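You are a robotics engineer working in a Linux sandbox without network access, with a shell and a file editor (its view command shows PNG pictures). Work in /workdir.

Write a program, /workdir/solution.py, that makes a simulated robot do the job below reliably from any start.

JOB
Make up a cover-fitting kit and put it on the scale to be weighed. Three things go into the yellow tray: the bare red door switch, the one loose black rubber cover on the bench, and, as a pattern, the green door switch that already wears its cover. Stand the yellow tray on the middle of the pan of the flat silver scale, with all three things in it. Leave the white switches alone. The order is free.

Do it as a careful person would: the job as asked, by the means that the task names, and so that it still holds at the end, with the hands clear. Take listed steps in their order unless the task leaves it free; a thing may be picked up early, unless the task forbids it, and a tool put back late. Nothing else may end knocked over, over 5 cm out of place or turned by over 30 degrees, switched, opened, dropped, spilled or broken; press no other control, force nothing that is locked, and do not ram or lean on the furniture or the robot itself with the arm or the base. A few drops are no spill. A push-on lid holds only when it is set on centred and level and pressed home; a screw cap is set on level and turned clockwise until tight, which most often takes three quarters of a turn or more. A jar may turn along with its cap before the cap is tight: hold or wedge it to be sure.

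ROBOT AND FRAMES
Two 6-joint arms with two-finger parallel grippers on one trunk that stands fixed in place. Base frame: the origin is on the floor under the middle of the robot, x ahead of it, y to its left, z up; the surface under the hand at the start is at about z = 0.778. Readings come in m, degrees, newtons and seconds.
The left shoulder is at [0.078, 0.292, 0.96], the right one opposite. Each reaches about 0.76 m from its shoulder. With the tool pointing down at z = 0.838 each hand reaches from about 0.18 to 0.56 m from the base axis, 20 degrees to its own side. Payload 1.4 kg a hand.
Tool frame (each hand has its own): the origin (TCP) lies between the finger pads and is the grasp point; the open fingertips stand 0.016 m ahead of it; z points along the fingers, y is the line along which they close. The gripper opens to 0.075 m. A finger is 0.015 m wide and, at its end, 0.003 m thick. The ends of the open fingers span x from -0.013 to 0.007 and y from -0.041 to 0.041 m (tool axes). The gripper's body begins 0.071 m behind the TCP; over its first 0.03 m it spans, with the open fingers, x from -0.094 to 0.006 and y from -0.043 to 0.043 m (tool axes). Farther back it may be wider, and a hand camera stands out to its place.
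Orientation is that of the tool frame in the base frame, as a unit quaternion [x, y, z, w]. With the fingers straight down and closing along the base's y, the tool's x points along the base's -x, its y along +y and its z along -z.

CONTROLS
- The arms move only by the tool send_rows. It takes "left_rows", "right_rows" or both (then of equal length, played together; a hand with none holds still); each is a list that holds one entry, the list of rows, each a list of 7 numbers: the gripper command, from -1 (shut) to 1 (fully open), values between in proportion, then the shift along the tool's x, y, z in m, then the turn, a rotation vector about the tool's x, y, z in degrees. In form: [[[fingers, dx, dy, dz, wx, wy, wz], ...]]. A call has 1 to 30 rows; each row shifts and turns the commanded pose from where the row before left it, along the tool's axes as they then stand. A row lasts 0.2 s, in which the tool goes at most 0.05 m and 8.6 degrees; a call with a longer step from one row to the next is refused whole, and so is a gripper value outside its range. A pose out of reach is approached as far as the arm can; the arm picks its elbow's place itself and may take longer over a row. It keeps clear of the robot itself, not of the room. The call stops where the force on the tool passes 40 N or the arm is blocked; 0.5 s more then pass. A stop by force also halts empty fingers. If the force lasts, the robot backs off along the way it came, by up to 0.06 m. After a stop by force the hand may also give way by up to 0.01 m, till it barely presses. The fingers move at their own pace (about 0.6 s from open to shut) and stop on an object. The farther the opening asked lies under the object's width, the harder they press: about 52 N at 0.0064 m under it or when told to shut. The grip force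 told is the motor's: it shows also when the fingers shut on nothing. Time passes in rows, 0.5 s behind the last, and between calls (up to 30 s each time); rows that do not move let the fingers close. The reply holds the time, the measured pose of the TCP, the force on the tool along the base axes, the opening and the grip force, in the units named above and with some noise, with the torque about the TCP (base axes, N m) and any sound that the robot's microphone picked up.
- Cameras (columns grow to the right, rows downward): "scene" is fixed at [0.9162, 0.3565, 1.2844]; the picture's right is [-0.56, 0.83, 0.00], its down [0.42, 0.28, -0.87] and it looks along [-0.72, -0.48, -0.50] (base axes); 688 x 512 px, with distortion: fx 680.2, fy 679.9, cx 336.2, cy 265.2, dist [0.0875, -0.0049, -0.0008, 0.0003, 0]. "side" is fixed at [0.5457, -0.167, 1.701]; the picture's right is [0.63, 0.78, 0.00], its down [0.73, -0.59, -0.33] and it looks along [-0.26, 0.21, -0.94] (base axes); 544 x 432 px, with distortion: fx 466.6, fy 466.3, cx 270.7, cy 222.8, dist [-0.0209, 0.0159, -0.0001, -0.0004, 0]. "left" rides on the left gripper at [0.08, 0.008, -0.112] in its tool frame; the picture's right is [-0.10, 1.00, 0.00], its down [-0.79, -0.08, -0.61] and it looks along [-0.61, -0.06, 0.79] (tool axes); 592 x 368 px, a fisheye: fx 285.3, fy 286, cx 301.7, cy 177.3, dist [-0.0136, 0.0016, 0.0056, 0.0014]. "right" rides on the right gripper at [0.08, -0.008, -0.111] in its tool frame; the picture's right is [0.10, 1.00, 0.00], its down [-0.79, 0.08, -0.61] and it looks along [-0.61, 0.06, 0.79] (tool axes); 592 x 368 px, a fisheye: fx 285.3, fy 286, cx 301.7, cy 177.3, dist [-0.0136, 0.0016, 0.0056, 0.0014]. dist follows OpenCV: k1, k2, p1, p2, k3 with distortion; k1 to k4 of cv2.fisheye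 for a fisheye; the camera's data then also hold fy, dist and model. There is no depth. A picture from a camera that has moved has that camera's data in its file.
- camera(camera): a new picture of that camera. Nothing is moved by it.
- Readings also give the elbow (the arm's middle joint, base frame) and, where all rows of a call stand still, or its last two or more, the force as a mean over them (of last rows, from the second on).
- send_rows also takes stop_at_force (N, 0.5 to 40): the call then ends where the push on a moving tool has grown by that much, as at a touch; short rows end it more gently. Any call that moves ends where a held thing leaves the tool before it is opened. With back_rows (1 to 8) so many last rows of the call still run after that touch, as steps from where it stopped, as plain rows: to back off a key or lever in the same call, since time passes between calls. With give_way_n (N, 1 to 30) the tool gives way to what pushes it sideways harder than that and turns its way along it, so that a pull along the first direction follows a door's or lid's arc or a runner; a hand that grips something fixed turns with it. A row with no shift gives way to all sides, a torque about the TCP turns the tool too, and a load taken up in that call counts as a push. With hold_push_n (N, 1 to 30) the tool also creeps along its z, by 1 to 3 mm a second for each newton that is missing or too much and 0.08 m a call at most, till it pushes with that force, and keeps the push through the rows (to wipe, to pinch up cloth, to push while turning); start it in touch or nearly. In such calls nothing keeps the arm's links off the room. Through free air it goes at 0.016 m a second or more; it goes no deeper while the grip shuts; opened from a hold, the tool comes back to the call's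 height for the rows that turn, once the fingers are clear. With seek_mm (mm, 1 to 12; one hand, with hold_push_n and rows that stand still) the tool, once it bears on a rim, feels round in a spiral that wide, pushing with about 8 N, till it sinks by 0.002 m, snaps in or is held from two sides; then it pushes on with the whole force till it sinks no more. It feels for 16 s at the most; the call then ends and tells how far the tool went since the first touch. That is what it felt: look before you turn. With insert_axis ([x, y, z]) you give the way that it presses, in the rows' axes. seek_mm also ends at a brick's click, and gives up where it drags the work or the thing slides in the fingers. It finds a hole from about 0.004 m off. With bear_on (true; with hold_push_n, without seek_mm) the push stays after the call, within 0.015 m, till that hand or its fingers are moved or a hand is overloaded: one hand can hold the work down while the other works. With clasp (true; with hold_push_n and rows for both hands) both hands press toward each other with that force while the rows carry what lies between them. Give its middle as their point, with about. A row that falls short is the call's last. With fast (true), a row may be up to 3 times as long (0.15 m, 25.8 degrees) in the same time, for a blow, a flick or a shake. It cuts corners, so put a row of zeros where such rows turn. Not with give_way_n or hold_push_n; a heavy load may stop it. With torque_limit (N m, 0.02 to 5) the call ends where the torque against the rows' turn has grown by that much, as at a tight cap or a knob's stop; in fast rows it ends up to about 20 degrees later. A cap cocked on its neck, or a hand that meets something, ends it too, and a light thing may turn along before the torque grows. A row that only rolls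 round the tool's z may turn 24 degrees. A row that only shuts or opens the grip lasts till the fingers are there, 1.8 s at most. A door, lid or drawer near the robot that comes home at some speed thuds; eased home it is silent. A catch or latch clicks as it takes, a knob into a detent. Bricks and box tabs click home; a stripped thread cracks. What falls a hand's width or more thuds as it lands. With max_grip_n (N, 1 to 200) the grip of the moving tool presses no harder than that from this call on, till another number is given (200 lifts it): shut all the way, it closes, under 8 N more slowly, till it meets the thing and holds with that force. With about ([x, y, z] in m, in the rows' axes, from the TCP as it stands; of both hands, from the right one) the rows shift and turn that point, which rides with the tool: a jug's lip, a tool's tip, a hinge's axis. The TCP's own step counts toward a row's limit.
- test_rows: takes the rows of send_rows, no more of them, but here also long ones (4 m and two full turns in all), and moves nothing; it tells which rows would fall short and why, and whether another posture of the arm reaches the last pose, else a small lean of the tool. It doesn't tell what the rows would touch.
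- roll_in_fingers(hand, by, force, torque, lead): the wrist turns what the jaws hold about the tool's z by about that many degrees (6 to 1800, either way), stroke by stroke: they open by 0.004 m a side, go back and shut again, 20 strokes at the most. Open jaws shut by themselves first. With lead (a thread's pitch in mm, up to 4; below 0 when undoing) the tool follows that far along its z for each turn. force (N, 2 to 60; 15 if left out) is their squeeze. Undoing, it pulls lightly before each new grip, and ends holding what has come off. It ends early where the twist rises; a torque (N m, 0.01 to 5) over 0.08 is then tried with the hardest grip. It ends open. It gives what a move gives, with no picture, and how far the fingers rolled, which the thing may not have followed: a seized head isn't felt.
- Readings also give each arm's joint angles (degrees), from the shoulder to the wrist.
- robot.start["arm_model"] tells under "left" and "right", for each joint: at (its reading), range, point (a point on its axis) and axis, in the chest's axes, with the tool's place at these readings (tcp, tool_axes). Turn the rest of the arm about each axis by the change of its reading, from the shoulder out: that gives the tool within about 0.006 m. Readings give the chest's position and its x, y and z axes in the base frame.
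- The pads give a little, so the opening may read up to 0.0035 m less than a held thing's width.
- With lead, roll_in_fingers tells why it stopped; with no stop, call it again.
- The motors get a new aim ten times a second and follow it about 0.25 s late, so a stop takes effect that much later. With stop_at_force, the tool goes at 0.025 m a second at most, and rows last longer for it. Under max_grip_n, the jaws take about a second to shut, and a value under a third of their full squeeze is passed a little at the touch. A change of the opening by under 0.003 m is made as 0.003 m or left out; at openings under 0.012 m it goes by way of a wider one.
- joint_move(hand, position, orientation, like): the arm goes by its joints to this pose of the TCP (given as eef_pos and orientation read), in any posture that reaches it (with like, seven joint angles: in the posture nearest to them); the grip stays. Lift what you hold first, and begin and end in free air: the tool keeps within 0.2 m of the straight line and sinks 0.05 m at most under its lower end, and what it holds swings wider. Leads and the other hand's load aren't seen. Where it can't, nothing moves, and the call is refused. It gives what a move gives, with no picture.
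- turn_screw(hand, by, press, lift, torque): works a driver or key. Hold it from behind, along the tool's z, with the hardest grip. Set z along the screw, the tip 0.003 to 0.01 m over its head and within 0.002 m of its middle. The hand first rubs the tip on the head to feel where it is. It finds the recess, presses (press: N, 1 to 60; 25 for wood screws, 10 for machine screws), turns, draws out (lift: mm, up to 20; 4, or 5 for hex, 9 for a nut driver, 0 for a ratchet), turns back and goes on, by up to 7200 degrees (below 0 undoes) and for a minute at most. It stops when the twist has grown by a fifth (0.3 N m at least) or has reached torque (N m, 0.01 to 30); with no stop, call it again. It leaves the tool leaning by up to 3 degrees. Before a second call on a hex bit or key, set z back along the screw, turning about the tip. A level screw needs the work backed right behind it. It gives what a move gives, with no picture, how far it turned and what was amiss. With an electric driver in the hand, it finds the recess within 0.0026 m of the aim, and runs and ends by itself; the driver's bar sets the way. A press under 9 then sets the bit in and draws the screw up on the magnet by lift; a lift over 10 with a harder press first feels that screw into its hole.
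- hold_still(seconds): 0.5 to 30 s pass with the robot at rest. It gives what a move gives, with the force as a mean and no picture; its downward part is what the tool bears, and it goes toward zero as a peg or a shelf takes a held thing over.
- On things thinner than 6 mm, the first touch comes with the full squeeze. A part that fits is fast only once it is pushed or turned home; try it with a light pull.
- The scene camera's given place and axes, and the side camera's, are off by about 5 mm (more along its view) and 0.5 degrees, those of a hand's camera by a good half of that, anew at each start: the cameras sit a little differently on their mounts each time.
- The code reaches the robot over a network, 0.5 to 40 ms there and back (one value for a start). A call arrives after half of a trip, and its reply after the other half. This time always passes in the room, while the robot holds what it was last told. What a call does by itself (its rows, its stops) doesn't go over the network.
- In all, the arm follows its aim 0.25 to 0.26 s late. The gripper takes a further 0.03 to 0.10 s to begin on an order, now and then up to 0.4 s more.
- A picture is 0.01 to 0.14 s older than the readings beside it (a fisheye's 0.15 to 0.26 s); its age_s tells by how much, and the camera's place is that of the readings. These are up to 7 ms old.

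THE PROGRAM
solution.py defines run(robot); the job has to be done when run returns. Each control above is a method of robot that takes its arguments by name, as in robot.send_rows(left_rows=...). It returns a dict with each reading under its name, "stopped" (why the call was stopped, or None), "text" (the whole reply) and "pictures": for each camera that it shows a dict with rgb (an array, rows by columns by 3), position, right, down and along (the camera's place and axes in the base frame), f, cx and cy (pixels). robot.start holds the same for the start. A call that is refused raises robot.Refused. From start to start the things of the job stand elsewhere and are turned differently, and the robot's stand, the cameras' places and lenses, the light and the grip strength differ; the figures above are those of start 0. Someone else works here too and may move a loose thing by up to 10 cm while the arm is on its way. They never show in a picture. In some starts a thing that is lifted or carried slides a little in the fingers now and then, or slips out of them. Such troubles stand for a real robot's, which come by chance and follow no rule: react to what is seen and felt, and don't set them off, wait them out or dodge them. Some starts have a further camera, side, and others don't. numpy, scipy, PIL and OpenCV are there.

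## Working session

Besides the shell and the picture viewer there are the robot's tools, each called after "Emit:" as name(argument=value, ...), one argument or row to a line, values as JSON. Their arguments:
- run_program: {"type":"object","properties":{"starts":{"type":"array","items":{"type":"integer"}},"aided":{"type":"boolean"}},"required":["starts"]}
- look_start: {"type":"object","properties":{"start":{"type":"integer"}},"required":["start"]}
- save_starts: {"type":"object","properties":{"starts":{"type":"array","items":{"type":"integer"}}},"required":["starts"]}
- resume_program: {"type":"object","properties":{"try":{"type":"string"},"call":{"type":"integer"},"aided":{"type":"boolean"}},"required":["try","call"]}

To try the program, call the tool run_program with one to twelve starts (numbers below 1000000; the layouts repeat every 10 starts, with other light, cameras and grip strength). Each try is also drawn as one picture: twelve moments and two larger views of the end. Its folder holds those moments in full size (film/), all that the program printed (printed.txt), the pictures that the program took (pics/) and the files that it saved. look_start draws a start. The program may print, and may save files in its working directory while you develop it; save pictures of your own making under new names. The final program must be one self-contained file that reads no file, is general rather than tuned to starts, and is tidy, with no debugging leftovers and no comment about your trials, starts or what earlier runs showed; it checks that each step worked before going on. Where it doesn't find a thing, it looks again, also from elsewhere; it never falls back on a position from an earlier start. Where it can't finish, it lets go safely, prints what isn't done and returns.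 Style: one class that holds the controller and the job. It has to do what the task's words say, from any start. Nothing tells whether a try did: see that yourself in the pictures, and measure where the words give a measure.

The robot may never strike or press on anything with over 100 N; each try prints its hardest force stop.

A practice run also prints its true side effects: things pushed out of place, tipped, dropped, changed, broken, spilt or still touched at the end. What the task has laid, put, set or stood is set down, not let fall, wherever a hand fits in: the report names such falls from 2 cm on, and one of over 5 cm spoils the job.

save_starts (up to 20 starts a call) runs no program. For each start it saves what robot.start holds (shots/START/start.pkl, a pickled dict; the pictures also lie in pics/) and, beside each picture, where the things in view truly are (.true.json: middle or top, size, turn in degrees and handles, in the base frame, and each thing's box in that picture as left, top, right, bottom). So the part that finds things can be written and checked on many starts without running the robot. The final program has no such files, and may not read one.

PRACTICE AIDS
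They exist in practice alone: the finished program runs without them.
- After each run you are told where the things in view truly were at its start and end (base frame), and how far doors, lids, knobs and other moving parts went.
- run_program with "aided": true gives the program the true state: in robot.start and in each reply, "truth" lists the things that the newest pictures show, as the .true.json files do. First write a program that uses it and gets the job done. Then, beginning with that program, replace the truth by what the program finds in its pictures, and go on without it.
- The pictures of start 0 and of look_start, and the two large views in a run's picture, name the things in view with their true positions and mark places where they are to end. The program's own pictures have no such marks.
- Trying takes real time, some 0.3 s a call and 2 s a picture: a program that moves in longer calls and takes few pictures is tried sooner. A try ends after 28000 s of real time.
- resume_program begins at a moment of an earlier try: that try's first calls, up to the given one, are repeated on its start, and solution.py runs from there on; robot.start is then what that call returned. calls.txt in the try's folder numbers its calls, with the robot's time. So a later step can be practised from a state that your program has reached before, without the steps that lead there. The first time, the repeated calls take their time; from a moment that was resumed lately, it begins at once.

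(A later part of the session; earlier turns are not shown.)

Emit:
run_program(
  starts=[300,301,302,303,304,305,306,307,308,309],
  aided=false,
)

```text
start 300: the program ran to its end; ended at 269 s after 184 calls; force stops 0; side effects: none; picture: runs/013_start300/film.png
truly, at the start (base frame, m): red master switch middle [0.572, 0.046, 0.788], turned -90.0 degrees; yellow rework tray middle [0.457, 0.075, 0.802], turned -92.0 degrees; new rubber cover middle [0.268, 0.062, 0.786], turned 112.0 degrees; green master switch middle [0.341, 0.086, 0.789], turned -90.0 degrees; parts scale pan top [0.448, -0.14, 0.796], turned -90.0 degrees; cover's boot middle [0.273, 0.049, 0.796], slid to 0.0 (shut 0.0, open 0.004); cover's boot middle [0.314, 0.1, 0.789], slid to 0.0 (shut 0.0, open 0.004); rubber cover middle [0.324, 0.086, 0.789], turned -90.0 degrees; parts scale tare button middle [0.344, -0.195, 0.797], slid to -0.0 (shut 0.0, open 0.002); parts scale middle [0.43, -0.14, 0.787], turned -90.0 degrees; rubber cover middle [0.564, 0.151, 0.791], turned -90.0 degrees; covered door switch middle [0.581, 0.151, 0.791], turned -90.0 degrees; cover's boot middle [0.599, 0.157, 0.791], slid to 0.0 (shut 0.0, open 0.004); rubber cover middle [0.609, 0.143, 0.791], turned -90.0 degrees; covered door switch middle [0.626, 0.143, 0.791], turned -90.0 degrees
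truly, at the end (base frame, m): red master switch middle [0.442, -0.096, 0.808], turned -179.0 degrees; yellow rework tray middle [0.443, -0.138, 0.818], turned -91.0 degrees; new rubber cover middle [0.472, -0.16, 0.808], turned 91.0 degrees; green master switch middle [0.421, -0.167, 0.811], turned -92.0 degrees; parts scale pan top [0.448, -0.14, 0.796], turned -90.0 degrees; parts scale tare button middle [0.344, -0.195, 0.797], slid to -0.0 (shut 0.0, open 0.002); rubber cover middle [0.404, -0.166, 0.811], turned -92.0 degrees; cover's boot middle [0.472, -0.174, 0.818], slid to 0.0 (shut 0.0, open 0.004); parts scale middle [0.43, -0.14, 0.787], turned -90.0 degrees; switch plunger middle [0.456, -0.076, 0.809], slid to 0.0 (shut 0.0, open 0.001); bare door switch middle [0.555, 0.431, 0.798], turned -52.0 degrees; bare door switch middle [0.575, 0.448, 0.788], turned 169.0 degrees; bare door switch middle [0.599, 0.358, 0.788], turned -33.0 degrees; bare door switch middle [0.598, 0.399, 0.805], turned -63.0 degrees; bare door switch middle [0.587, 0.482, 0.788], turned 75.0 degrees; cover's boot middle [0.554, 0.165, 0.791], slid to 0.0 (shut 0.0, open 0.004)
truly, parts that move: cover's boot slides from 0 (shut) to 4 (open) mm: 0 at the start, 0 to 0 on the way, 0 at the end; parts scale tare button slides from 0 (shut) to 2 (open) mm: -0 at the start, -0 to -0 on the way, -0 at the end; tester's power switch turns from 0 (shut) to 90 (open) degrees: 90 at the start, 90 to 90 on the way, 90 at the end; tester's air valve turns from 0 (shut) to 90 (open) degrees: 90 at the start, 90 to 90 on the way, 90 at the end; start button slides from 0 (shut) to 4 (open) mm: -0 at the start, -0 to -0 on the way, -0 at the end; count reset button slides from 0 (shut)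 to 4 (open) mm: -0 at the start, -0 to -0 on the way, -0 at the end; switch plunger slides from 0 (shut) to 1 (open) mm: 0 at the start, 0 to 0 on the way, 0 at the end; switch plunger slides from 0 (shut) to 8 (open) mm: 0.1 at the start, 0 to 0.1 on the way, 0.1 at the end
The tray stands on the middle of the pan with all three things in it.

start 301: the program ran to its end; ended at 286 s after 200 calls; force stops 0; side effects: none; picture: runs/013_start301/film.png
truly, at the start (base frame, m): red master switch middle [0.572, -0.004, 0.788], turned -90.0 degrees; yellow rework tray middle [0.469, 0.097, 0.802], turned 89.0 degrees; new rubber cover middle [0.302, -0.049, 0.786], turned -4.0 degrees; green master switch middle [0.341, 0.036, 0.789], turned -90.0 degrees; parts scale pan top [0.448, -0.19, 0.796], turned -90.0 degrees; cover's boot middle [0.314, 0.05, 0.789], slid to 0.0 (shut 0.0, open 0.004); rubber cover middle [0.324, 0.036, 0.789], turned -90.0 degrees; parts scale tare button middle [0.344, -0.245, 0.797], slid to -0.0 (shut 0.0, open 0.002); cover's boot middle [0.288, -0.048, 0.796], slid to 0.0 (shut 0.0, open 0.004); parts scale middle [0.43, -0.19, 0.787], turned -90.0 degrees; cover's boot middle [0.554, 0.115, 0.791], slid to 0.0 (shut 0.0, open 0.004); switch plunger middle [0.552, 0.01, 0.789], slid to 0.0 (shut 0.0, open 0.001); rubber cover middle [0.564, 0.101, 0.791], turned -90.0 degrees; covered door switch middle [0.581, 0.101, 0.791], turned -90.0 degrees; cover's boot middle [0.599, 0.107, 0.791], slid to 0.0 (shut 0.0, open 0.004); rubber cover middle [0.609, 0.093, 0.791], turned -90.0 degrees
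truly, at the end (base frame, m): red master switch middle [0.448, -0.25, 0.808], turned -179.0 degrees; yellow rework tray middle [0.445, -0.194, 0.818], turned 91.0 degrees; new rubber cover middle [0.443, -0.157, 0.808], turned -90.0 degrees; green master switch middle [0.427, -0.218, 0.809], turned -106.0 degrees; parts scale pan top [0.448, -0.19, 0.796], turned -90.0 degrees; parts scale tare button middle [0.344, -0.245, 0.797], slid to -0.0 (shut 0.0, open 0.002); cover's boot middle [0.405, -0.197, 0.814], slid to 0.0 (shut 0.0, open 0.004); rubber cover middle [0.411, -0.213, 0.812], turned -106.0 degrees; cover's boot middle [0.443, -0.143, 0.818], slid to 0.0 (shut 0.0, open 0.004); switch plunger middle [0.462, -0.23, 0.809], slid to 0.0 (shut 0.0, open 0.001); parts scale middle [0.43, -0.19, 0.787], turned -90.0 degrees; bare door switch middle [0.555, 0.381, 0.798], turned -52.0 degrees; bare door switch middle [0.575, 0.398, 0.788], turned 169.0 degrees; bare door switch middle [0.587, 0.432, 0.788], turned 75.0 degrees; bare door switch middle [0.598, 0.349, 0.805], turned -63.0 degrees; bare door switch middle [0.592, 0.419, 0.802], turned -103.0 degrees
truly, parts that move: cover's boot slides from 0 (shut) to 4 (open) mm: 0 at the start, 0 to 0 on the way, 0 at the end; parts scale tare button slides from 0 (shut) to 2 (open) mm: -0 at the start, -0 to -0 on the way, -0 at the end; switch plunger slides from 0 (shut) to 1 (open) mm: 0 at the start, 0 to 0 on the way, 0 at the end; switch plunger slides from 0 (shut) to 8 (open) mm: 0.1 at the start, 0 to 0.1 on the way, 0.1 at the end; tester's air valve turns from 0 (shut) to 90 (open) degrees: 90 at the start, 90 to 90 on the way, 90 at the end; count reset button slides from 0 (shut) to 4 (open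) mm: -0 at the start, -0 to -0 on the way, -0 at the end; start button slides from 0 (shut) to 4 (open) mm: -0 at the start, -0 to -0 on the way, -0 at the end
The tray stands on the middle of the pan with all three things in it.

start 302: the program ran to its end; ended at 261 s after 177 calls; force stops 0; side effects: none; picture: runs/013_start302/film.png
truly, at the start (base frame, m): red master switch middle [0.622, 0.046, 0.788], turned -90.0 degrees; yellow rework tray middle [0.49, 0.06, 0.8], turned -90.0 degrees; new rubber cover middle [0.336, 0.07, 0.786], turned -104.0 degrees; green master switch middle [0.391, 0.086, 0.789], turned -90.0 degrees; parts scale pan top [0.498, -0.14, 0.796], turned -90.0 degrees; cover's boot middle [0.339, 0.083, 0.796], slid to 0.0 (shut 0.0, open 0.004); rubber cover middle [0.374, 0.086, 0.789], turned -90.0 degrees; parts scale tare button middle [0.394, -0.195, 0.797], slid to -0.0 (shut 0.0, open 0.002); parts scale middle [0.48, -0.14, 0.787], turned -90.0 degrees; rubber cover middle [0.614, 0.151, 0.791], turned -90.0 degrees; covered door switch middle [0.631, 0.151, 0.791], turned -90.0 degrees; rubber cover middle [0.659, 0.143, 0.791], turned -90.0 degrees; covered door switch middle [0.676, 0.143, 0.791], turned -90.0 degrees
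truly, at the end (base frame, m): red master switch middle [0.509, -0.127, 0.808], turned -120.0 degrees; yellow rework tray middle [0.496, -0.137, 0.818], turned -90.0 degrees; new rubber cover middle [0.492, -0.181, 0.808], turned -105.0 degrees; green master switch middle [0.479, -0.106, 0.811], turned -91.0 degrees; parts scale pan top [0.498, -0.14, 0.796], turned -90.0 degrees; parts scale tare button middle [0.394, -0.195, 0.797], slid to -0.0 (shut 0.0, open 0.002); rubber cover middle [0.462, -0.106, 0.811], turned -91.0 degrees; cover's boot middle [0.496, -0.168, 0.818], slid to 0.0 (shut 0.0, open 0.004); parts scale middle [0.48, -0.14, 0.787], turned -90.0 degrees; switch plunger middle [0.499, -0.105, 0.809], slid to 0.0 (shut 0.0, open 0.001); bare door switch middle [0.604, 0.432, 0.798], turned -52.0 degrees; switch plunger middle [0.615, 0.474, 0.789], slid to 0.0 (shut 0.0, open 0.008); bare door switch middle [0.625, 0.449, 0.788], turned 169.0 degrees; switch plunger middle [0.635, 0.427, 0.789], slid to 0.0 (shut 0.0, open 0.008); switch plunger middle [0.649, 0.417, 0.81], slid to 0.0 (shut 0.0, open 0.008); switch plunger middle [0.649, 0.381, 0.797], slid to 0.0 (shut 0.0, open 0.008)
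truly, parts that move: cover's boot slides from 0 (shut) to 4 (open) mm: 0 at the start, 0 to 0 on the way, 0 at the end; parts scale tare button slides from 0 (shut) to 2 (open) mm: -0 at the start, -0 to -0 on the way, -0 at the end; switch plunger slides from 0 (shut) to 8 (open) mm: 0.1 at the start, 0 to 0.1 on the way, 0 at the end; tester's air valve turns from 0 (shut) to 90 (open) degrees: 90 at the start, 90 to 90 on the way, 90 at the end; switch plunger slides from 0 (shut) to 1 (open) mm: 0 at the start, 0 to 0 on the way, 0 at the end; count reset button slides from 0 (shut) to 4 (open) mm: -0 at the start, -0 to -0 on the way, -0 at the end
The tray stands on the middle of the pan with all three things in it.

start 303: the program ran to its end; ended at 263 s after 180 calls; force stops 0; side effects: none; picture: runs/013_start303/film.png
truly, at the start (base frame, m): red master switch middle [0.572, 0.046, 0.788], turned -90.0 degrees; yellow rework tray middle [0.46, 0.078, 0.802], turned 93.0 degrees; new rubber cover middle [0.261, 0.019, 0.786], turned 100.0 degrees; green master switch middle [0.341, 0.086, 0.789], turned -90.0 degrees; parts scale pan top [0.448, -0.14, 0.796], turned -90.0 degrees; cover's boot middle [0.314, 0.1, 0.789], slid to 0.0 (shut 0.0, open 0.004); cover's boot middle [0.263, 0.005, 0.796], slid to 0.0 (shut 0.0, open 0.004); rubber cover middle [0.324, 0.086, 0.789], turned -90.0 degrees; parts scale tare button middle [0.344, -0.195, 0.797], slid to -0.0 (shut 0.0, open 0.002); parts scale middle [0.43, -0.14, 0.787], turned -90.0 degrees; cover's boot middle [0.554, 0.165, 0.791], slid to 0.0 (shut 0.0, open 0.004); rubber cover middle [0.564, 0.151, 0.791], turned -90.0 degrees; covered door switch middle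 [0.581, 0.151, 0.791], turned -90.0 degrees; cover's boot middle [0.599, 0.157, 0.791], slid to 0.0 (shut 0.0, open 0.004); rubber cover middle [0.609, 0.143, 0.791], turned -90.0 degrees; covered door switch middle [0.626, 0.143, 0.791], turned -90.0 degrees
truly, at the end (base frame, m): red master switch middle [0.445, -0.095, 0.808], turned -180.0 degrees; yellow rework tray middle [0.446, -0.138, 0.818], turned 89.0 degrees; new rubber cover middle [0.472, -0.163, 0.808], turned 88.0 degrees; green master switch middle [0.428, -0.165, 0.811], turned -92.0 degrees; parts scale pan top [0.448, -0.14, 0.796], turned -90.0 degrees; rubber cover middle [0.411, -0.165, 0.811], turned -92.0 degrees; parts scale tare button middle [0.344, -0.195, 0.797], slid to -0.0 (shut 0.0, open 0.002); cover's boot middle [0.471, -0.177, 0.818], slid to 0.0 (shut 0.0, open 0.004); parts scale middle [0.43, -0.14, 0.787], turned -90.0 degrees; switch plunger middle [0.459, -0.076, 0.809], slid to 0.0 (shut 0.0, open 0.001); bare door switch middle [0.554, 0.432, 0.798], turned -52.0 degrees; bare door switch middle [0.575, 0.449, 0.788], turned 169.0 degrees; bare door switch middle [0.599, 0.358, 0.788], turned -33.0 degrees; bare door switch middle [0.598, 0.399, 0.805], turned -63.0 degrees; bare door switch middle [0.587, 0.483, 0.788], turned 75.0 degrees; bare door switch middle [0.622, 0.413, 0.811], turned -64.0 degrees
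truly, parts that move: cover's boot slides from 0 (shut) to 4 (open) mm: 0 at the start, 0 to 0 on the way, 0 at the end; parts scale tare button slides from 0 (shut) to 2 (open) mm: -0 at the start, -0 to -0 on the way, -0 at the end; switch plunger slides from 0 (shut) to 1 (open) mm: 0 at the start, 0 to 0 on the way, 0 at the end; tester's air valve turns from 0 (shut) to 90 (open) degrees: 90 at the start, 90 to 90 on the way, 90 at the end; switch plunger slides from 0 (shut) to 8 (open) mm: 0.1 at the start, 0 to 0.1 on the way, 0.1 at the end; count reset button slides from 0 (shut) to 4 (open) mm: -0 at the start, -0 to -0 on the way, -0 at the end; start button slides from 0 (shut) to 4 (open) mm: -0 at the start, -0 to -0 on the way, -0 at the end; tester's power switch turns from 0 (shut) to 90 (open) degrees: 90 at the start, 90 to 90 on the way, 90 at the end
The tray stands on the middle of the pan with all three things in it.

start 304: the program ran to its end; ended at 266 s after 175 calls; force stops 0; side effects: none; picture: runs/013_start304/film.png
truly, at the start (base frame, m): red master switch middle [0.572, 0.046, 0.788], turned -90.0 degrees; yellow rework tray middle [0.434, 0.106, 0.8], turned 90.0 degrees; new rubber cover middle [0.321, 0.001, 0.786], turned 39.0 degrees; green master switch middle [0.341, 0.086, 0.789], turned -90.0 degrees; parts scale pan top [0.448, -0.14, 0.796], turned -90.0 degrees; cover's boot middle [0.314, 0.1, 0.789], slid to 0.0 (shut 0.0, open 0.004); rubber cover middle [0.324, 0.086, 0.789], turned -90.0 degrees; cover's boot middle [0.31, -0.008, 0.796], slid to 0.0 (shut 0.0, open 0.004); parts scale tare button middle [0.344, -0.195, 0.797], slid to -0.0 (shut 0.0, open 0.002); parts scale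 middle [0.43, -0.14, 0.787], turned -90.0 degrees; cover's boot middle [0.554, 0.165, 0.791], slid to 0.0 (shut 0.0, open 0.004); rubber cover middle [0.564, 0.151, 0.791], turned -90.0 degrees; switch plunger middle [0.552, 0.06, 0.789], slid to 0.0 (shut 0.0, open 0.001); covered door switch middle [0.581, 0.151, 0.791], turned -90.0 degrees; cover's boot middle [0.599, 0.157, 0.791], slid to 0.0 (shut 0.0, open 0.004); rubber cover middle [0.609, 0.143, 0.791], turned -90.0 degrees
truly, at the end (base frame, m): red master switch middle [0.443, -0.094, 0.808], turned -179.0 degrees; yellow rework tray middle [0.445, -0.14, 0.818], turned 89.0 degrees; new rubber cover middle [0.443, -0.201, 0.808], turned -180.0 degrees; green master switch middle [0.443, -0.15, 0.811], turned 178.0 degrees; parts scale pan top [0.448, -0.14, 0.796], turned -90.0 degrees; parts scale tare button middle [0.344, -0.195, 0.797], slid to -0.0 (shut 0.0, open 0.002); cover's boot middle [0.457, -0.201, 0.818], slid to 0.0 (shut 0.0, open 0.004); rubber cover middle [0.443, -0.133, 0.811], turned 178.0 degrees; parts scale middle [0.43, -0.14, 0.787], turned -90.0 degrees; switch plunger middle [0.456, -0.075, 0.809], slid to 0.0 (shut 0.0, open 0.001); bare door switch middle [0.555, 0.431, 0.798], turned -52.0 degrees; bare door switch middle [0.575, 0.448, 0.788], turned 169.0 degrees; bare door switch middle [0.599, 0.358, 0.788], turned -33.0 degrees; bare door switch middle [0.598, 0.399, 0.805], turned -63.0 degrees; bare door switch middle [0.587, 0.482, 0.788], turned 75.0 degrees; bare door switch middle [0.622, 0.413, 0.811], turned -64.0 degrees
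truly, parts that move: cover's boot slides from 0 (shut) to 4 (open) mm: 0 at the start, 0 to 0 on the way, 0 at the end; parts scale tare button slides from 0 (shut) to 2 (open) mm: -0 at the start, -0 to -0 on the way, -0 at the end; switch plunger slides from 0 (shut) to 1 (open) mm: 0 at the start, 0 to 0 on the way, 0 at the end; tester's air valve turns from 0 (shut) to 90 (open) degrees: 90 at the start, 90 to 90 on the way, 90 at the end; switch plunger slides from 0 (shut) to 8 (open) mm: 0.1 at the start, 0 to 0.1 on the way, 0 at the end; count reset button slides from 0 (shut) to 4 (open) mm: -0 at the start, -0 to -0 on the way, -0 at the end; start button slides from 0 (shut) to 4 (open) mm: -0 at the start, -0 to -0 on the way, -0 at the end
The tray stands on the middle of the pan with all three things in it.

start 305: the program ran to its end; ended at 282 s after 183 calls; force stops 0; side effects: none; picture: runs/013_start305/film.png
truly, at the start (base frame, m): red master switch middle [0.572, 0.096, 0.788], turned -90.0 degrees; yellow rework tray middle [0.44, 0.11, 0.8], turned -90.0 degrees; new rubber cover middle [0.301, 0.022, 0.786], turned 175.0 degrees; green master switch middle [0.341, 0.136, 0.789], turned -90.0 degrees; parts scale pan top [0.448, -0.09, 0.796], turned -90.0 degrees; cover's boot middle [0.315, 0.021, 0.796], slid to 0.0 (shut 0.0, open 0.004); rubber cover middle [0.324, 0.136, 0.789], turned -90.0 degrees; parts scale tare button middle [0.344, -0.145, 0.797], slid to -0.0 (shut 0.0, open 0.002); parts scale middle [0.43, -0.09, 0.787], turned -90.0 degrees; switch plunger middle [0.552, 0.11, 0.789], slid to 0.0 (shut 0.0, open 0.001); rubber cover middle [0.564, 0.201, 0.791], turned -90.0 degrees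; covered door switch middle [0.581, 0.201, 0.791], turned -90.0 degrees; rubber cover middle [0.609, 0.193, 0.791], turned -90.0 degrees; covered door switch middle [0.626, 0.193, 0.791], turned -90.0 degrees
truly, at the end (base frame, m): red master switch middle [0.421, -0.036, 0.808], turned 178.0 degrees; yellow rework tray middle [0.442, -0.092, 0.818], turned -89.0 degrees; new rubber cover middle [0.432, -0.131, 0.808], turned 62.0 degrees; green master switch middle [0.475, -0.073, 0.811], turned -89.0 degrees; parts scale pan top [0.448, -0.09, 0.796], turned -90.0 degrees; parts scale tare button middle [0.344, -0.145, 0.797], slid to -0.0 (shut 0.0, open 0.002); cover's boot middle [0.425, -0.143, 0.818], slid to 0.0 (shut 0.0, open 0.004); parts scale middle [0.43, -0.09, 0.787], turned -90.0 degrees; rubber cover middle [0.458, -0.073, 0.811], turned -89.0 degrees; switch plunger middle [0.436, -0.017, 0.809], slid to 0.0 (shut 0.0, open 0.001); bare door switch middle [0.555, 0.481, 0.798], turned -52.0 degrees; rubber cover middle [0.564, 0.201, 0.791], turned -90.0 degrees; bare door switch middle [0.599, 0.408, 0.788], turned -33.0 degrees; switch plunger middle [0.599, 0.431, 0.797], slid to 0.0 (shut 0.0, open 0.008); covered door switch middle [0.581, 0.201, 0.791], turned -90.0 degrees; bare door switch middle [0.575, 0.498, 0.788], turned 169.0 degrees
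truly, parts that move: cover's boot slides from 0 (shut) to 4 (open) mm: 0 at the start, 0 to 0 on the way, 0 at the end; parts scale tare button slides from 0 (shut) to 2 (open) mm: -0 at the start, -0 to -0 on the way, -0 at the end; switch plunger slides from 0 (shut) to 1 (open) mm: 0 at the start, 0 to 0.3 on the way, 0 at the end; count reset button slides from 0 (shut) to 4 (open) mm: -0 at the start, -0 to -0 on the way, -0 at the end; start button slides from 0 (shut) to 4 (open) mm: -0 at the start, -0 to -0 on the way, -0 at the end; tester's air valve turns from 0 (shut) to 90 (open) degrees: 90 at the start, 90 to 90 on the way, 90 at the end; switch plunger slides from 0 (shut) to 8 (open) mm: 0 at the start, 0 to 0.1 on the way, 0 at the end; tester's power switch turns from 0 (shut) to 90 (open) degrees: 90 at the start, 90 to 90 on the way, 90 at the end
The tray stands on the middle of the pan with all three things in it.

start 306: the program ran to its end; ended at 259 s after 167 calls; force stops 0; side effects: none; picture: runs/013_start306/film.png
truly, at the start (base frame, m): red master switch middle [0.572, 0.046, 0.788], turned -90.0 degrees; yellow rework tray middle [0.454, 0.084, 0.802], turned -71.0 degrees; new rubber cover middle [0.295, 0.159, 0.786], turned 105.0 degrees; green master switch middle [0.341, 0.086, 0.789], turned -90.0 degrees; parts scale pan top [0.448, -0.14, 0.796], turned -90.0 degrees; cover's boot middle [0.299, 0.146, 0.796], slid to 0.0 (shut 0.0, open 0.004); rubber cover middle [0.324, 0.086, 0.789], turned -90.0 degrees; parts scale tare button middle [0.344, -0.195, 0.797], slid to -0.0 (shut 0.0, open 0.002); parts scale middle [0.43, -0.14, 0.787], turned -90.0 degrees; rubber cover middle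 [0.564, 0.151, 0.791], turned -90.0 degrees; covered door switch middle [0.581, 0.151, 0.791], turned -90.0 degrees; switch plunger middle [0.552, 0.06, 0.789], slid to 0.0 (shut 0.0, open 0.001); cover's boot middle [0.599, 0.157, 0.791], slid to 0.0 (shut 0.0, open 0.004); rubber cover middle [0.609, 0.143, 0.791], turned -90.0 degrees; covered door switch middle [0.626, 0.143, 0.791], turned -90.0 degrees; bare door switch middle [0.555, 0.431, 0.798], turned -52.0 degrees
truly, at the end (base frame, m): red master switch middle [0.462, -0.178, 0.808], turned -133.0 degrees; yellow rework tray middle [0.445, -0.138, 0.818], turned -91.0 degrees; new rubber cover middle [0.445, -0.1, 0.808], turned 89.0 degrees; green master switch middle [0.427, -0.166, 0.811], turned -91.0 degrees; parts scale pan top [0.448, -0.14, 0.796], turned -90.0 degrees; parts scale tare button middle [0.344, -0.195, 0.797], slid to -0.0 (shut 0.0, open 0.002); rubber cover middle [0.41, -0.166, 0.811], turned -91.0 degrees; cover's boot middle [0.445, -0.114, 0.818], slid to 0.0 (shut 0.0, open 0.004); switch plunger middle [0.457, -0.155, 0.809], slid to 0.0 (shut 0.0, open 0.001); parts scale middle [0.43, -0.14, 0.787], turned -90.0 degrees; bare door switch middle [0.555, 0.431, 0.798], turned -52.0 degrees; bare door switch middle [0.575, 0.448, 0.788], turned 169.0 degrees; bare door switch middle [0.599, 0.358, 0.788], turned -33.0 degrees; bare door switch middle [0.598, 0.399, 0.805], turned -63.0 degrees; bare door switch middle [0.587, 0.482, 0.788], turned 75.0 degrees; bare door switch middle [0.622, 0.413, 0.811], turned -64.0 degrees
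truly, parts that move: cover's boot slides from 0 (shut) to 4 (open) mm: 0 at the start, 0 to 0 on the way, 0 at the end; parts scale tare button slides from 0 (shut) to 2 (open) mm: -0 at the start, -0 to -0 on the way, -0 at the end; switch plunger slides from 0 (shut) to 1 (open) mm: 0 at the start, 0 to 0 on the way, 0 at the end; tester's power switch turns from 0 (shut) to 90 (open) degrees: 90 at the start, 90 to 90 on the way, 90 at the end; switch plunger slides from 0 (shut) to 8 (open) mm: 0.1 at the start, 0.1 to 0.1 on the way, 0.1 at the end; tester's air valve turns from 0 (shut) to 90 (open) degrees: 90 at the start, 90 to 90 on the way, 90 at the end; count reset button slides from 0 (shut) to 4 (open) mm: -0 at the start, -0 to -0 on the way, -0 at the end; start button slides from 0 (shut) to 4 (open) mm: -0 at the start, -0 to -0 on the way, -0 at the end
The tray stands on the middle of the pan with all three things in it.

start 307: the program ran to its end; ended at 264 s after 182 calls; force stops 0; side effects: none; picture: runs/013_start307/film.png
truly, at the start (base frame, m): red master switch middle [0.572, 0.046, 0.788], turned -90.0 degrees; yellow rework tray middle [0.455, 0.074, 0.802], turned -104.0 degrees; new rubber cover middle [0.236, -0.075, 0.786], turned -124.0 degrees; green master switch middle [0.341, 0.086, 0.789], turned -90.0 degrees; parts scale pan top [0.448, -0.14, 0.796], turned -90.0 degrees; parts scale tare button middle [0.344, -0.195, 0.797], slid to -0.0 (shut 0.0, open 0.002); cover's boot middle [0.244, -0.064, 0.796], slid to 0.0 (shut 0.0, open 0.004); rubber cover middle [0.324, 0.086, 0.789], turned -90.0 degrees; parts scale middle [0.43, -0.14, 0.787], turned -90.0 degrees; cover's boot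 middle [0.554, 0.165, 0.791], slid to 0.0 (shut 0.0, open 0.004); rubber cover middle [0.564, 0.151, 0.791], turned -90.0 degrees; covered door switch middle [0.581, 0.151, 0.791], turned -90.0 degrees; switch plunger middle [0.552, 0.06, 0.789], slid to 0.0 (shut 0.0, open 0.001); cover's boot middle [0.599, 0.157, 0.791], slid to 0.0 (shut 0.0, open 0.004); rubber cover middle [0.609, 0.143, 0.791], turned -90.0 degrees; covered door switch middle [0.626, 0.143, 0.791], turned -90.0 degrees
truly, at the end (base frame, m): red master switch middle [0.444, -0.098, 0.808], turned 180.0 degrees; yellow rework tray middle [0.446, -0.138, 0.818], turned -90.0 degrees; new rubber cover middle [0.409, -0.153, 0.808], turned -90.0 degrees; green master switch middle [0.477, -0.161, 0.811], turned -91.0 degrees; parts scale pan top [0.448, -0.14, 0.796], turned -90.0 degrees; cover's boot middle [0.409, -0.139, 0.818], slid to 0.0 (shut 0.0, open 0.004); parts scale tare button middle [0.344, -0.195, 0.797], slid to -0.0 (shut 0.0, open 0.002); cover's boot middle [0.45, -0.147, 0.811], slid to 0.0 (shut 0.0, open 0.004); rubber cover middle [0.46, -0.161, 0.811], turned -91.0 degrees; parts scale middle [0.43, -0.14, 0.787], turned -90.0 degrees; switch plunger middle [0.457, -0.078, 0.809], slid to 0.0 (shut 0.0, open 0.001); bare door switch middle [0.555, 0.431, 0.798], turned -52.0 degrees; bare door switch middle [0.575, 0.448, 0.788], turned 169.0 degrees; switch plunger middle [0.599, 0.417, 0.81], slid to 0.0 (shut 0.0, open 0.008); bare door switch middle [0.599, 0.358, 0.788], turned -33.0 degrees; bare door switch middle [0.598, 0.399, 0.805], turned -63.0 degrees
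truly, parts that move: parts scale tare button slides from 0 (shut) to 2 (open) mm: -0 at the start, -0 to -0 on the way, -0 at the end; cover's boot slides from 0 (shut) to 4 (open) mm: 0 at the start, 0 to 0 on the way, 0 at the end; switch plunger slides from 0 (shut) to 1 (open) mm: 0 at the start, 0 to 0 on the way, 0 at the end; switch plunger slides from 0 (shut) to 8 (open) mm: 0 at the start, 0 to 0.1 on the way, 0 at the end; tester's air valve turns from 0 (shut) to 90 (open) degrees: 90 at the start, 90 to 90 on the way, 90 at the end; count reset button slides from 0 (shut) to 4 (open) mm: -0 at the start, -0 to -0 on the way, -0 at the end; tester's power switch turns from 0 (shut) to 90 (open) degrees: 90 at the start, 90 to 90 on the way, 90 at the end
The tray stands on the middle of the pan with all three things in it.

start 308: the program ran to its end; ended at 265 s after 175 calls; force stops 0; side effects: none; picture: runs/013_start308/film.png
truly, at the start (base frame, m): red master switch middle [0.572, 0.046, 0.788], turned -90.0 degrees; yellow rework tray middle [0.44, 0.06, 0.8], turned -90.0 degrees; new rubber cover middle [0.281, 0.106, 0.786], turned 62.0 degrees; green master switch middle [0.341, 0.086, 0.789], turned -90.0 degrees; parts scale pan top [0.448, -0.14, 0.796], turned -90.0 degrees; cover's boot middle [0.275, 0.094, 0.796], slid to 0.0 (shut 0.0, open 0.004); cover's boot middle [0.314, 0.1, 0.789], slid to 0.0 (shut 0.0, open 0.004); rubber cover middle [0.324, 0.086, 0.789], turned -90.0 degrees; parts scale tare button middle [0.344, -0.195, 0.797], slid to -0.0 (shut 0.0, open 0.002); parts scale middle [0.43, -0.14, 0.787], turned -90.0 degrees; cover's boot middle [0.554, 0.165, 0.791], slid to 0.0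 (shut 0.0, open 0.004); rubber cover middle [0.564, 0.151, 0.791], turned -90.0 degrees; switch plunger middle [0.552, 0.06, 0.789], slid to 0.0 (shut 0.0, open 0.001); covered door switch middle [0.581, 0.151, 0.791], turned -90.0 degrees; cover's boot middle [0.599, 0.157, 0.791], slid to 0.0 (shut 0.0, open 0.004); rubber cover middle [0.609, 0.143, 0.791], turned -90.0 degrees
truly, at the end (base frame, m): red master switch middle [0.447, -0.1, 0.808], turned -178.0 degrees; yellow rework tray middle [0.446, -0.137, 0.818], turned -90.0 degrees; new rubber cover middle [0.466, -0.155, 0.808], turned 1.0 degrees; green master switch middle [0.423, -0.161, 0.811], turned -91.0 degrees; parts scale pan top [0.448, -0.14, 0.796], turned -90.0 degrees; parts scale tare button middle [0.344, -0.195, 0.797], slid to -0.0 (shut 0.0, open 0.002); rubber cover middle [0.406, -0.16, 0.811], turned -91.0 degrees; cover's boot middle [0.453, -0.155, 0.818], slid to 0.0 (shut 0.0, open 0.004); parts scale middle [0.43, -0.14, 0.787], turned -90.0 degrees; switch plunger middle [0.46, -0.08, 0.809], slid to 0.0 (shut 0.0, open 0.001); bare door switch middle [0.555, 0.431, 0.798], turned -52.0 degrees; bare door switch middle [0.575, 0.448, 0.788], turned 169.0 degrees; bare door switch middle [0.599, 0.358, 0.788], turned -33.0 degrees; bare door switch middle [0.598, 0.399, 0.805], turned -63.0 degrees; bare door switch middle [0.587, 0.482, 0.788], turned 75.0 degrees; bare door switch middle [0.622, 0.413, 0.811], turned -64.0 degrees
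truly, parts that move: cover's boot slides from 0 (shut) to 4 (open) mm: 0 at the start, 0 to 0 on the way, 0 at the end; parts scale tare button slides from 0 (shut) to 2 (open) mm: -0 at the start, -0 to -0 on the way, -0 at the end; switch plunger slides from 0 (shut) to 1 (open) mm: 0 at the start, 0 to 0 on the way, 0 at the end; switch plunger slides from 0 (shut) to 8 (open) mm: 0.1 at the start, 0 to 0.1 on the way, 0.1 at the end; tester's air valve turns from 0 (shut) to 90 (open) degrees: 90 at the start, 90 to 90 on the way, 90 at the end; count reset button slides from 0 (shut) to 4 (open) mm: -0 at the start, -0 to -0 on the way, -0 at the end; start button slides from 0 (shut) to 4 (open) mm: -0 at the start, -0 to -0 on the way, -0 at the end; tester's power switch turns from 0 (shut) to 90 (open) degrees: 90 at the start, 90 to 90 on the way, 90 at the end
The tray stands on the middle of the pan with all three things in it.

start 309: the program ran to its end; ended at 319 s after 222 calls; force stops 0; side effects: none; picture: runs/013_start309/film.png
truly, at the start (base frame, m): red master switch middle [0.622, 0.046, 0.788], turned -90.0 degrees; yellow rework tray middle [0.48, 0.076, 0.8], turned 92.0 degrees; new rubber cover middle [0.292, -0.059, 0.786], turned -94.0 degrees; green master switch middle [0.391, 0.086, 0.789], turned -90.0 degrees; parts scale pan top [0.498, -0.14, 0.796], turned -90.0 degrees; cover's boot middle [0.293, -0.045, 0.796], slid to 0.0 (shut 0.0, open 0.004); rubber cover middle [0.374, 0.086, 0.789], turned -90.0 degrees; parts scale tare button middle [0.394, -0.195, 0.797], slid to -0.0 (shut 0.0, open 0.002); parts scale middle [0.48, -0.14, 0.787], turned -90.0 degrees; rubber cover middle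 [0.614, 0.151, 0.791], turned -90.0 degrees; switch plunger middle [0.602, 0.06, 0.789], slid to 0.0 (shut 0.0, open 0.001); covered door switch middle [0.631, 0.151, 0.791], turned -90.0 degrees; rubber cover middle [0.659, 0.143, 0.791], turned -90.0 degrees; covered door switch middle [0.676, 0.143, 0.791], turned -90.0 degrees
truly, at the end (base frame, m): red master switch middle [0.521, -0.141, 0.808], turned -134.0 degrees; yellow rework tray middle [0.498, -0.144, 0.818], turned 90.0 degrees; new rubber cover middle [0.488, -0.187, 0.808], turned -120.0 degrees; green master switch middle [0.499, -0.084, 0.811], turned -3.0 degrees; parts scale pan top [0.498, -0.14, 0.796], turned -90.0 degrees; parts scale tare button middle [0.394, -0.195, 0.797], slid to -0.0 (shut 0.0, open 0.002); cover's boot middle [0.495, -0.175, 0.818], slid to 0.0 (shut 0.0, open 0.004); cover's boot middle [0.484, -0.111, 0.811], slid to 0.0 (shut 0.0, open 0.004); parts scale middle [0.48, -0.14, 0.787], turned -90.0 degrees; rubber cover middle [0.498, -0.101, 0.811], turned -3.0 degrees; switch plunger middle [0.517, -0.118, 0.809], slid to 0.0 (shut 0.0, open 0.001); bare door switch middle [0.604, 0.432, 0.798], turned -52.0 degrees; bare door switch middle [0.625, 0.449, 0.788], turned 169.0 degrees; bare door switch middle [0.649, 0.358, 0.788], turned -33.0 degrees; bare door switch middle [0.648, 0.399, 0.805], turned -63.0 degrees; bare door switch middle [0.637, 0.483, 0.788], turned 75.0 degrees
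truly, parts that move: cover's boot slides from 0 (shut) to 4 (open) mm: 0 at the start, 0 to 0 on the way, 0 at the end; parts scale tare button slides from 0 (shut) to 2 (open) mm: -0 at the start, -0 to -0 on the way, -0 at the end; switch plunger slides from 0 (shut) to 1 (open) mm: 0 at the start, 0 to 0 on the way, 0 at the end; tester's air valve turns from 0 (shut) to 90 (open) degrees: 90 at the start, 90 to 90 on the way, 90 at the end; switch plunger slides from 0 (shut) to 8 (open) mm: 0.1 at the start, 0.1 to 0.1 on the way, 0.1 at the end; count reset button slides from 0 (shut) to 4 (open) mm: -0 at the start, -0 to -0 on the way, -0 at the end; start button slides from 0 (shut) to 4 (open) mm: -0 at the start, -0 to -0 on the way, -0 at the end
The tray stands on the middle of the pan with all three things in it.
```

View /workdir/runs/013_start309/film.png

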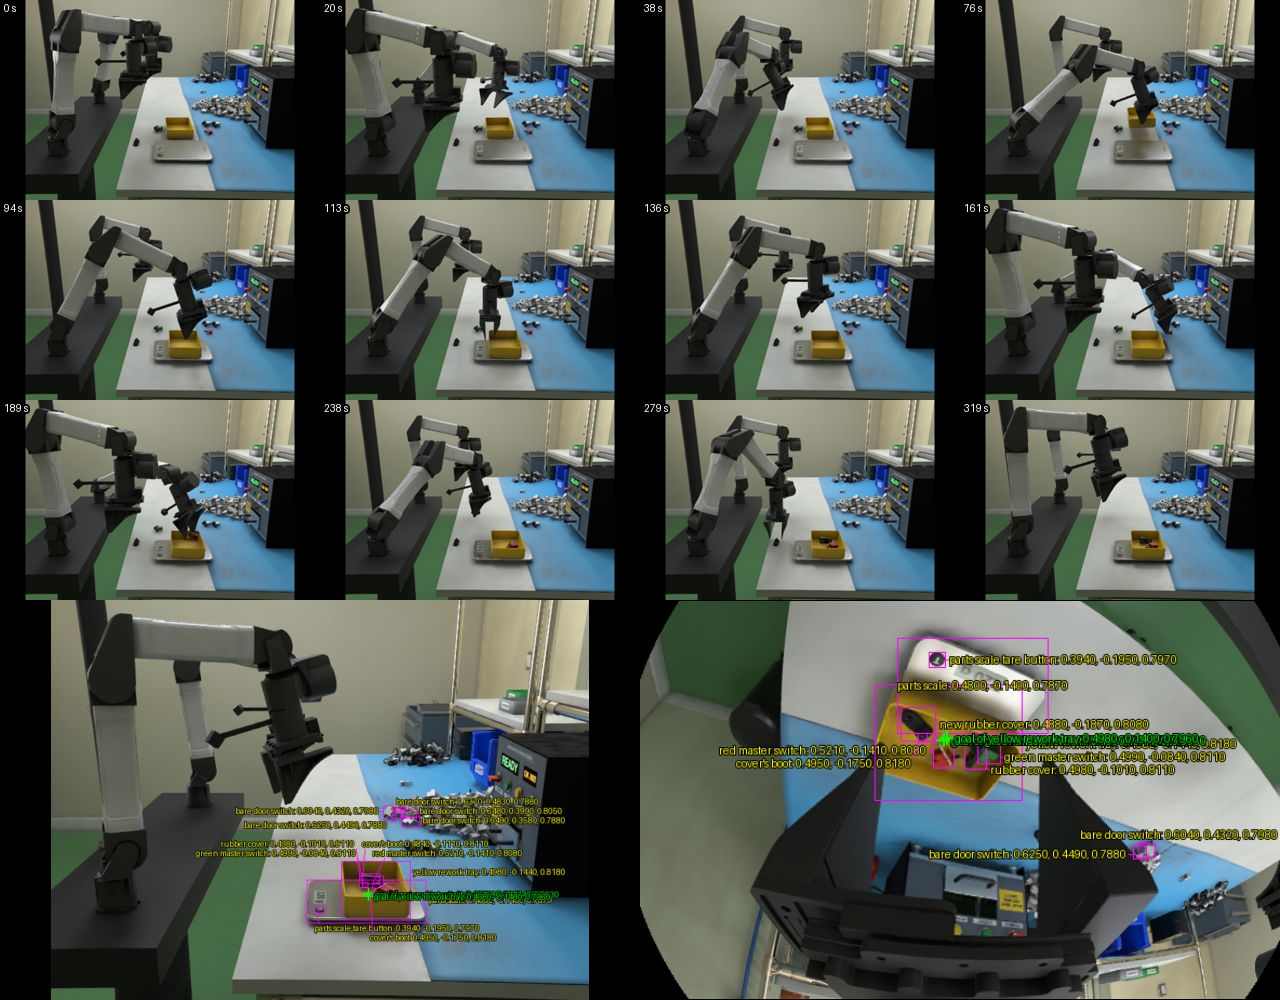

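View /workdir/runs/013_start305/film.png

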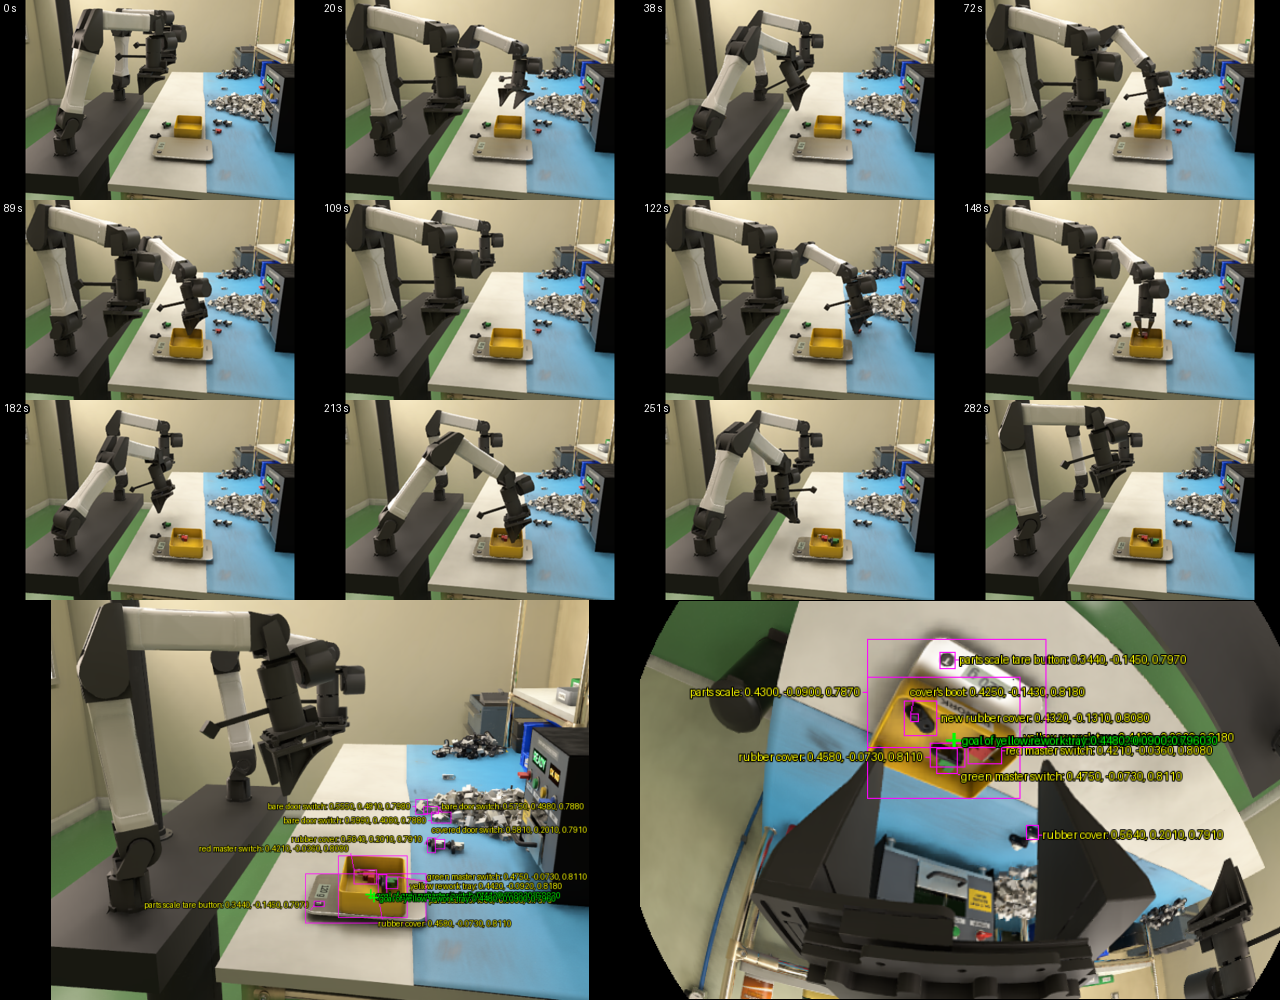

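```bash
cd /workdir && cp solution.py final_v1.py && ls runs/013_start305 runs/013_start305/pics | head -70; head -5 runs/013_start305/calls.txt
```

```text
runs/013_start305:
calls.txt
film
film.png
pics
printed.txt
solution.py

runs/013_start305/pics:
000_left.json
000_left.png
000_right.json
000_right.png
000_scene.json
000_scene.png
000_side.json
000_side.png
003_left.json
003_left.png
006_left.json
006_left.png
008_left.json
008_left.png
010_left.json
010_left.png
013_left.json
013_left.png
015_left.json
015_left.png
017_left.json
017_left.png
020_left.json
020_left.png
024_right.json
024_right.png
026_right.json
026_right.png
028_right.json
028_right.png
031_right.json
031_right.png
033_right.json
033_right.png
035_right.json
035_right.png
038_right.json
038_right.png
040_right.json
040_right.png
045_left.json
045_left.png
048_left.json
048_left.png
057_left.json
057_left.png
063_left.json
063_left.png
077_right.json
077_right.png
080_right.json
080_right.png
082_right.json
082_right.png
084_right.json
084_right.png
091_left.json
091_left.png
094_left.json
094_left.png
111_left.json
1 2.8 s send_rows
2 4.1 s send_rows
3 4.1 s camera
4 5.7 s send_rows
5 5.7 s camera
```

```bash
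cd /workdir && ls runs/013_start305/pics | grep png | tr '\n' ' '; python - <<'EOF'
import cv2,glob,numpy as np
fs=sorted(glob.glob('/workdir/runs/013_start305/pics/*.png'))
fs=[f for f in fs if int(f.split('/')[-1][:3])>=105]
ims=[]
for f in fs:
    im=cv2.imread(f)[0:260,130:470].copy()
    cv2.putText(im,f.split('/')[-1][:-4],(3,14),0,0.5,(0,0,255),1)
    ims.append(im)
while len(ims)%5: ims.append(ims[0]*0)
cv2.imwrite('/workdir/v/m305.png',np.vstack([np.hstack(ims[i:i+5]) for i in range(0,len(ims),5)]))
EOF
```

```text
000_left.png 000_right.png 000_scene.png 000_side.png 003_left.png 006_left.png 008_left.png 010_left.png 013_left.png 015_left.png 017_left.png 020_left.png 024_right.png 026_right.png 028_right.png 031_right.png 033_right.png 035_right.png 038_right.png 040_right.png 045_left.png 048_left.png 057_left.png 063_left.png 077_right.png 080_right.png 082_right.png 084_right.png 091_left.png 094_left.png 111_left.png 126_right.png 128_right.png 131_right.png 133_right.png 139_right.png 142_right.png 156_right.png 170_right.png 173_right.png 175_right.png 177_right.png 181_right.png 183_right.png 194_right.png 207_right.png 209_right.png 212_right.png 214_right.png 
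```

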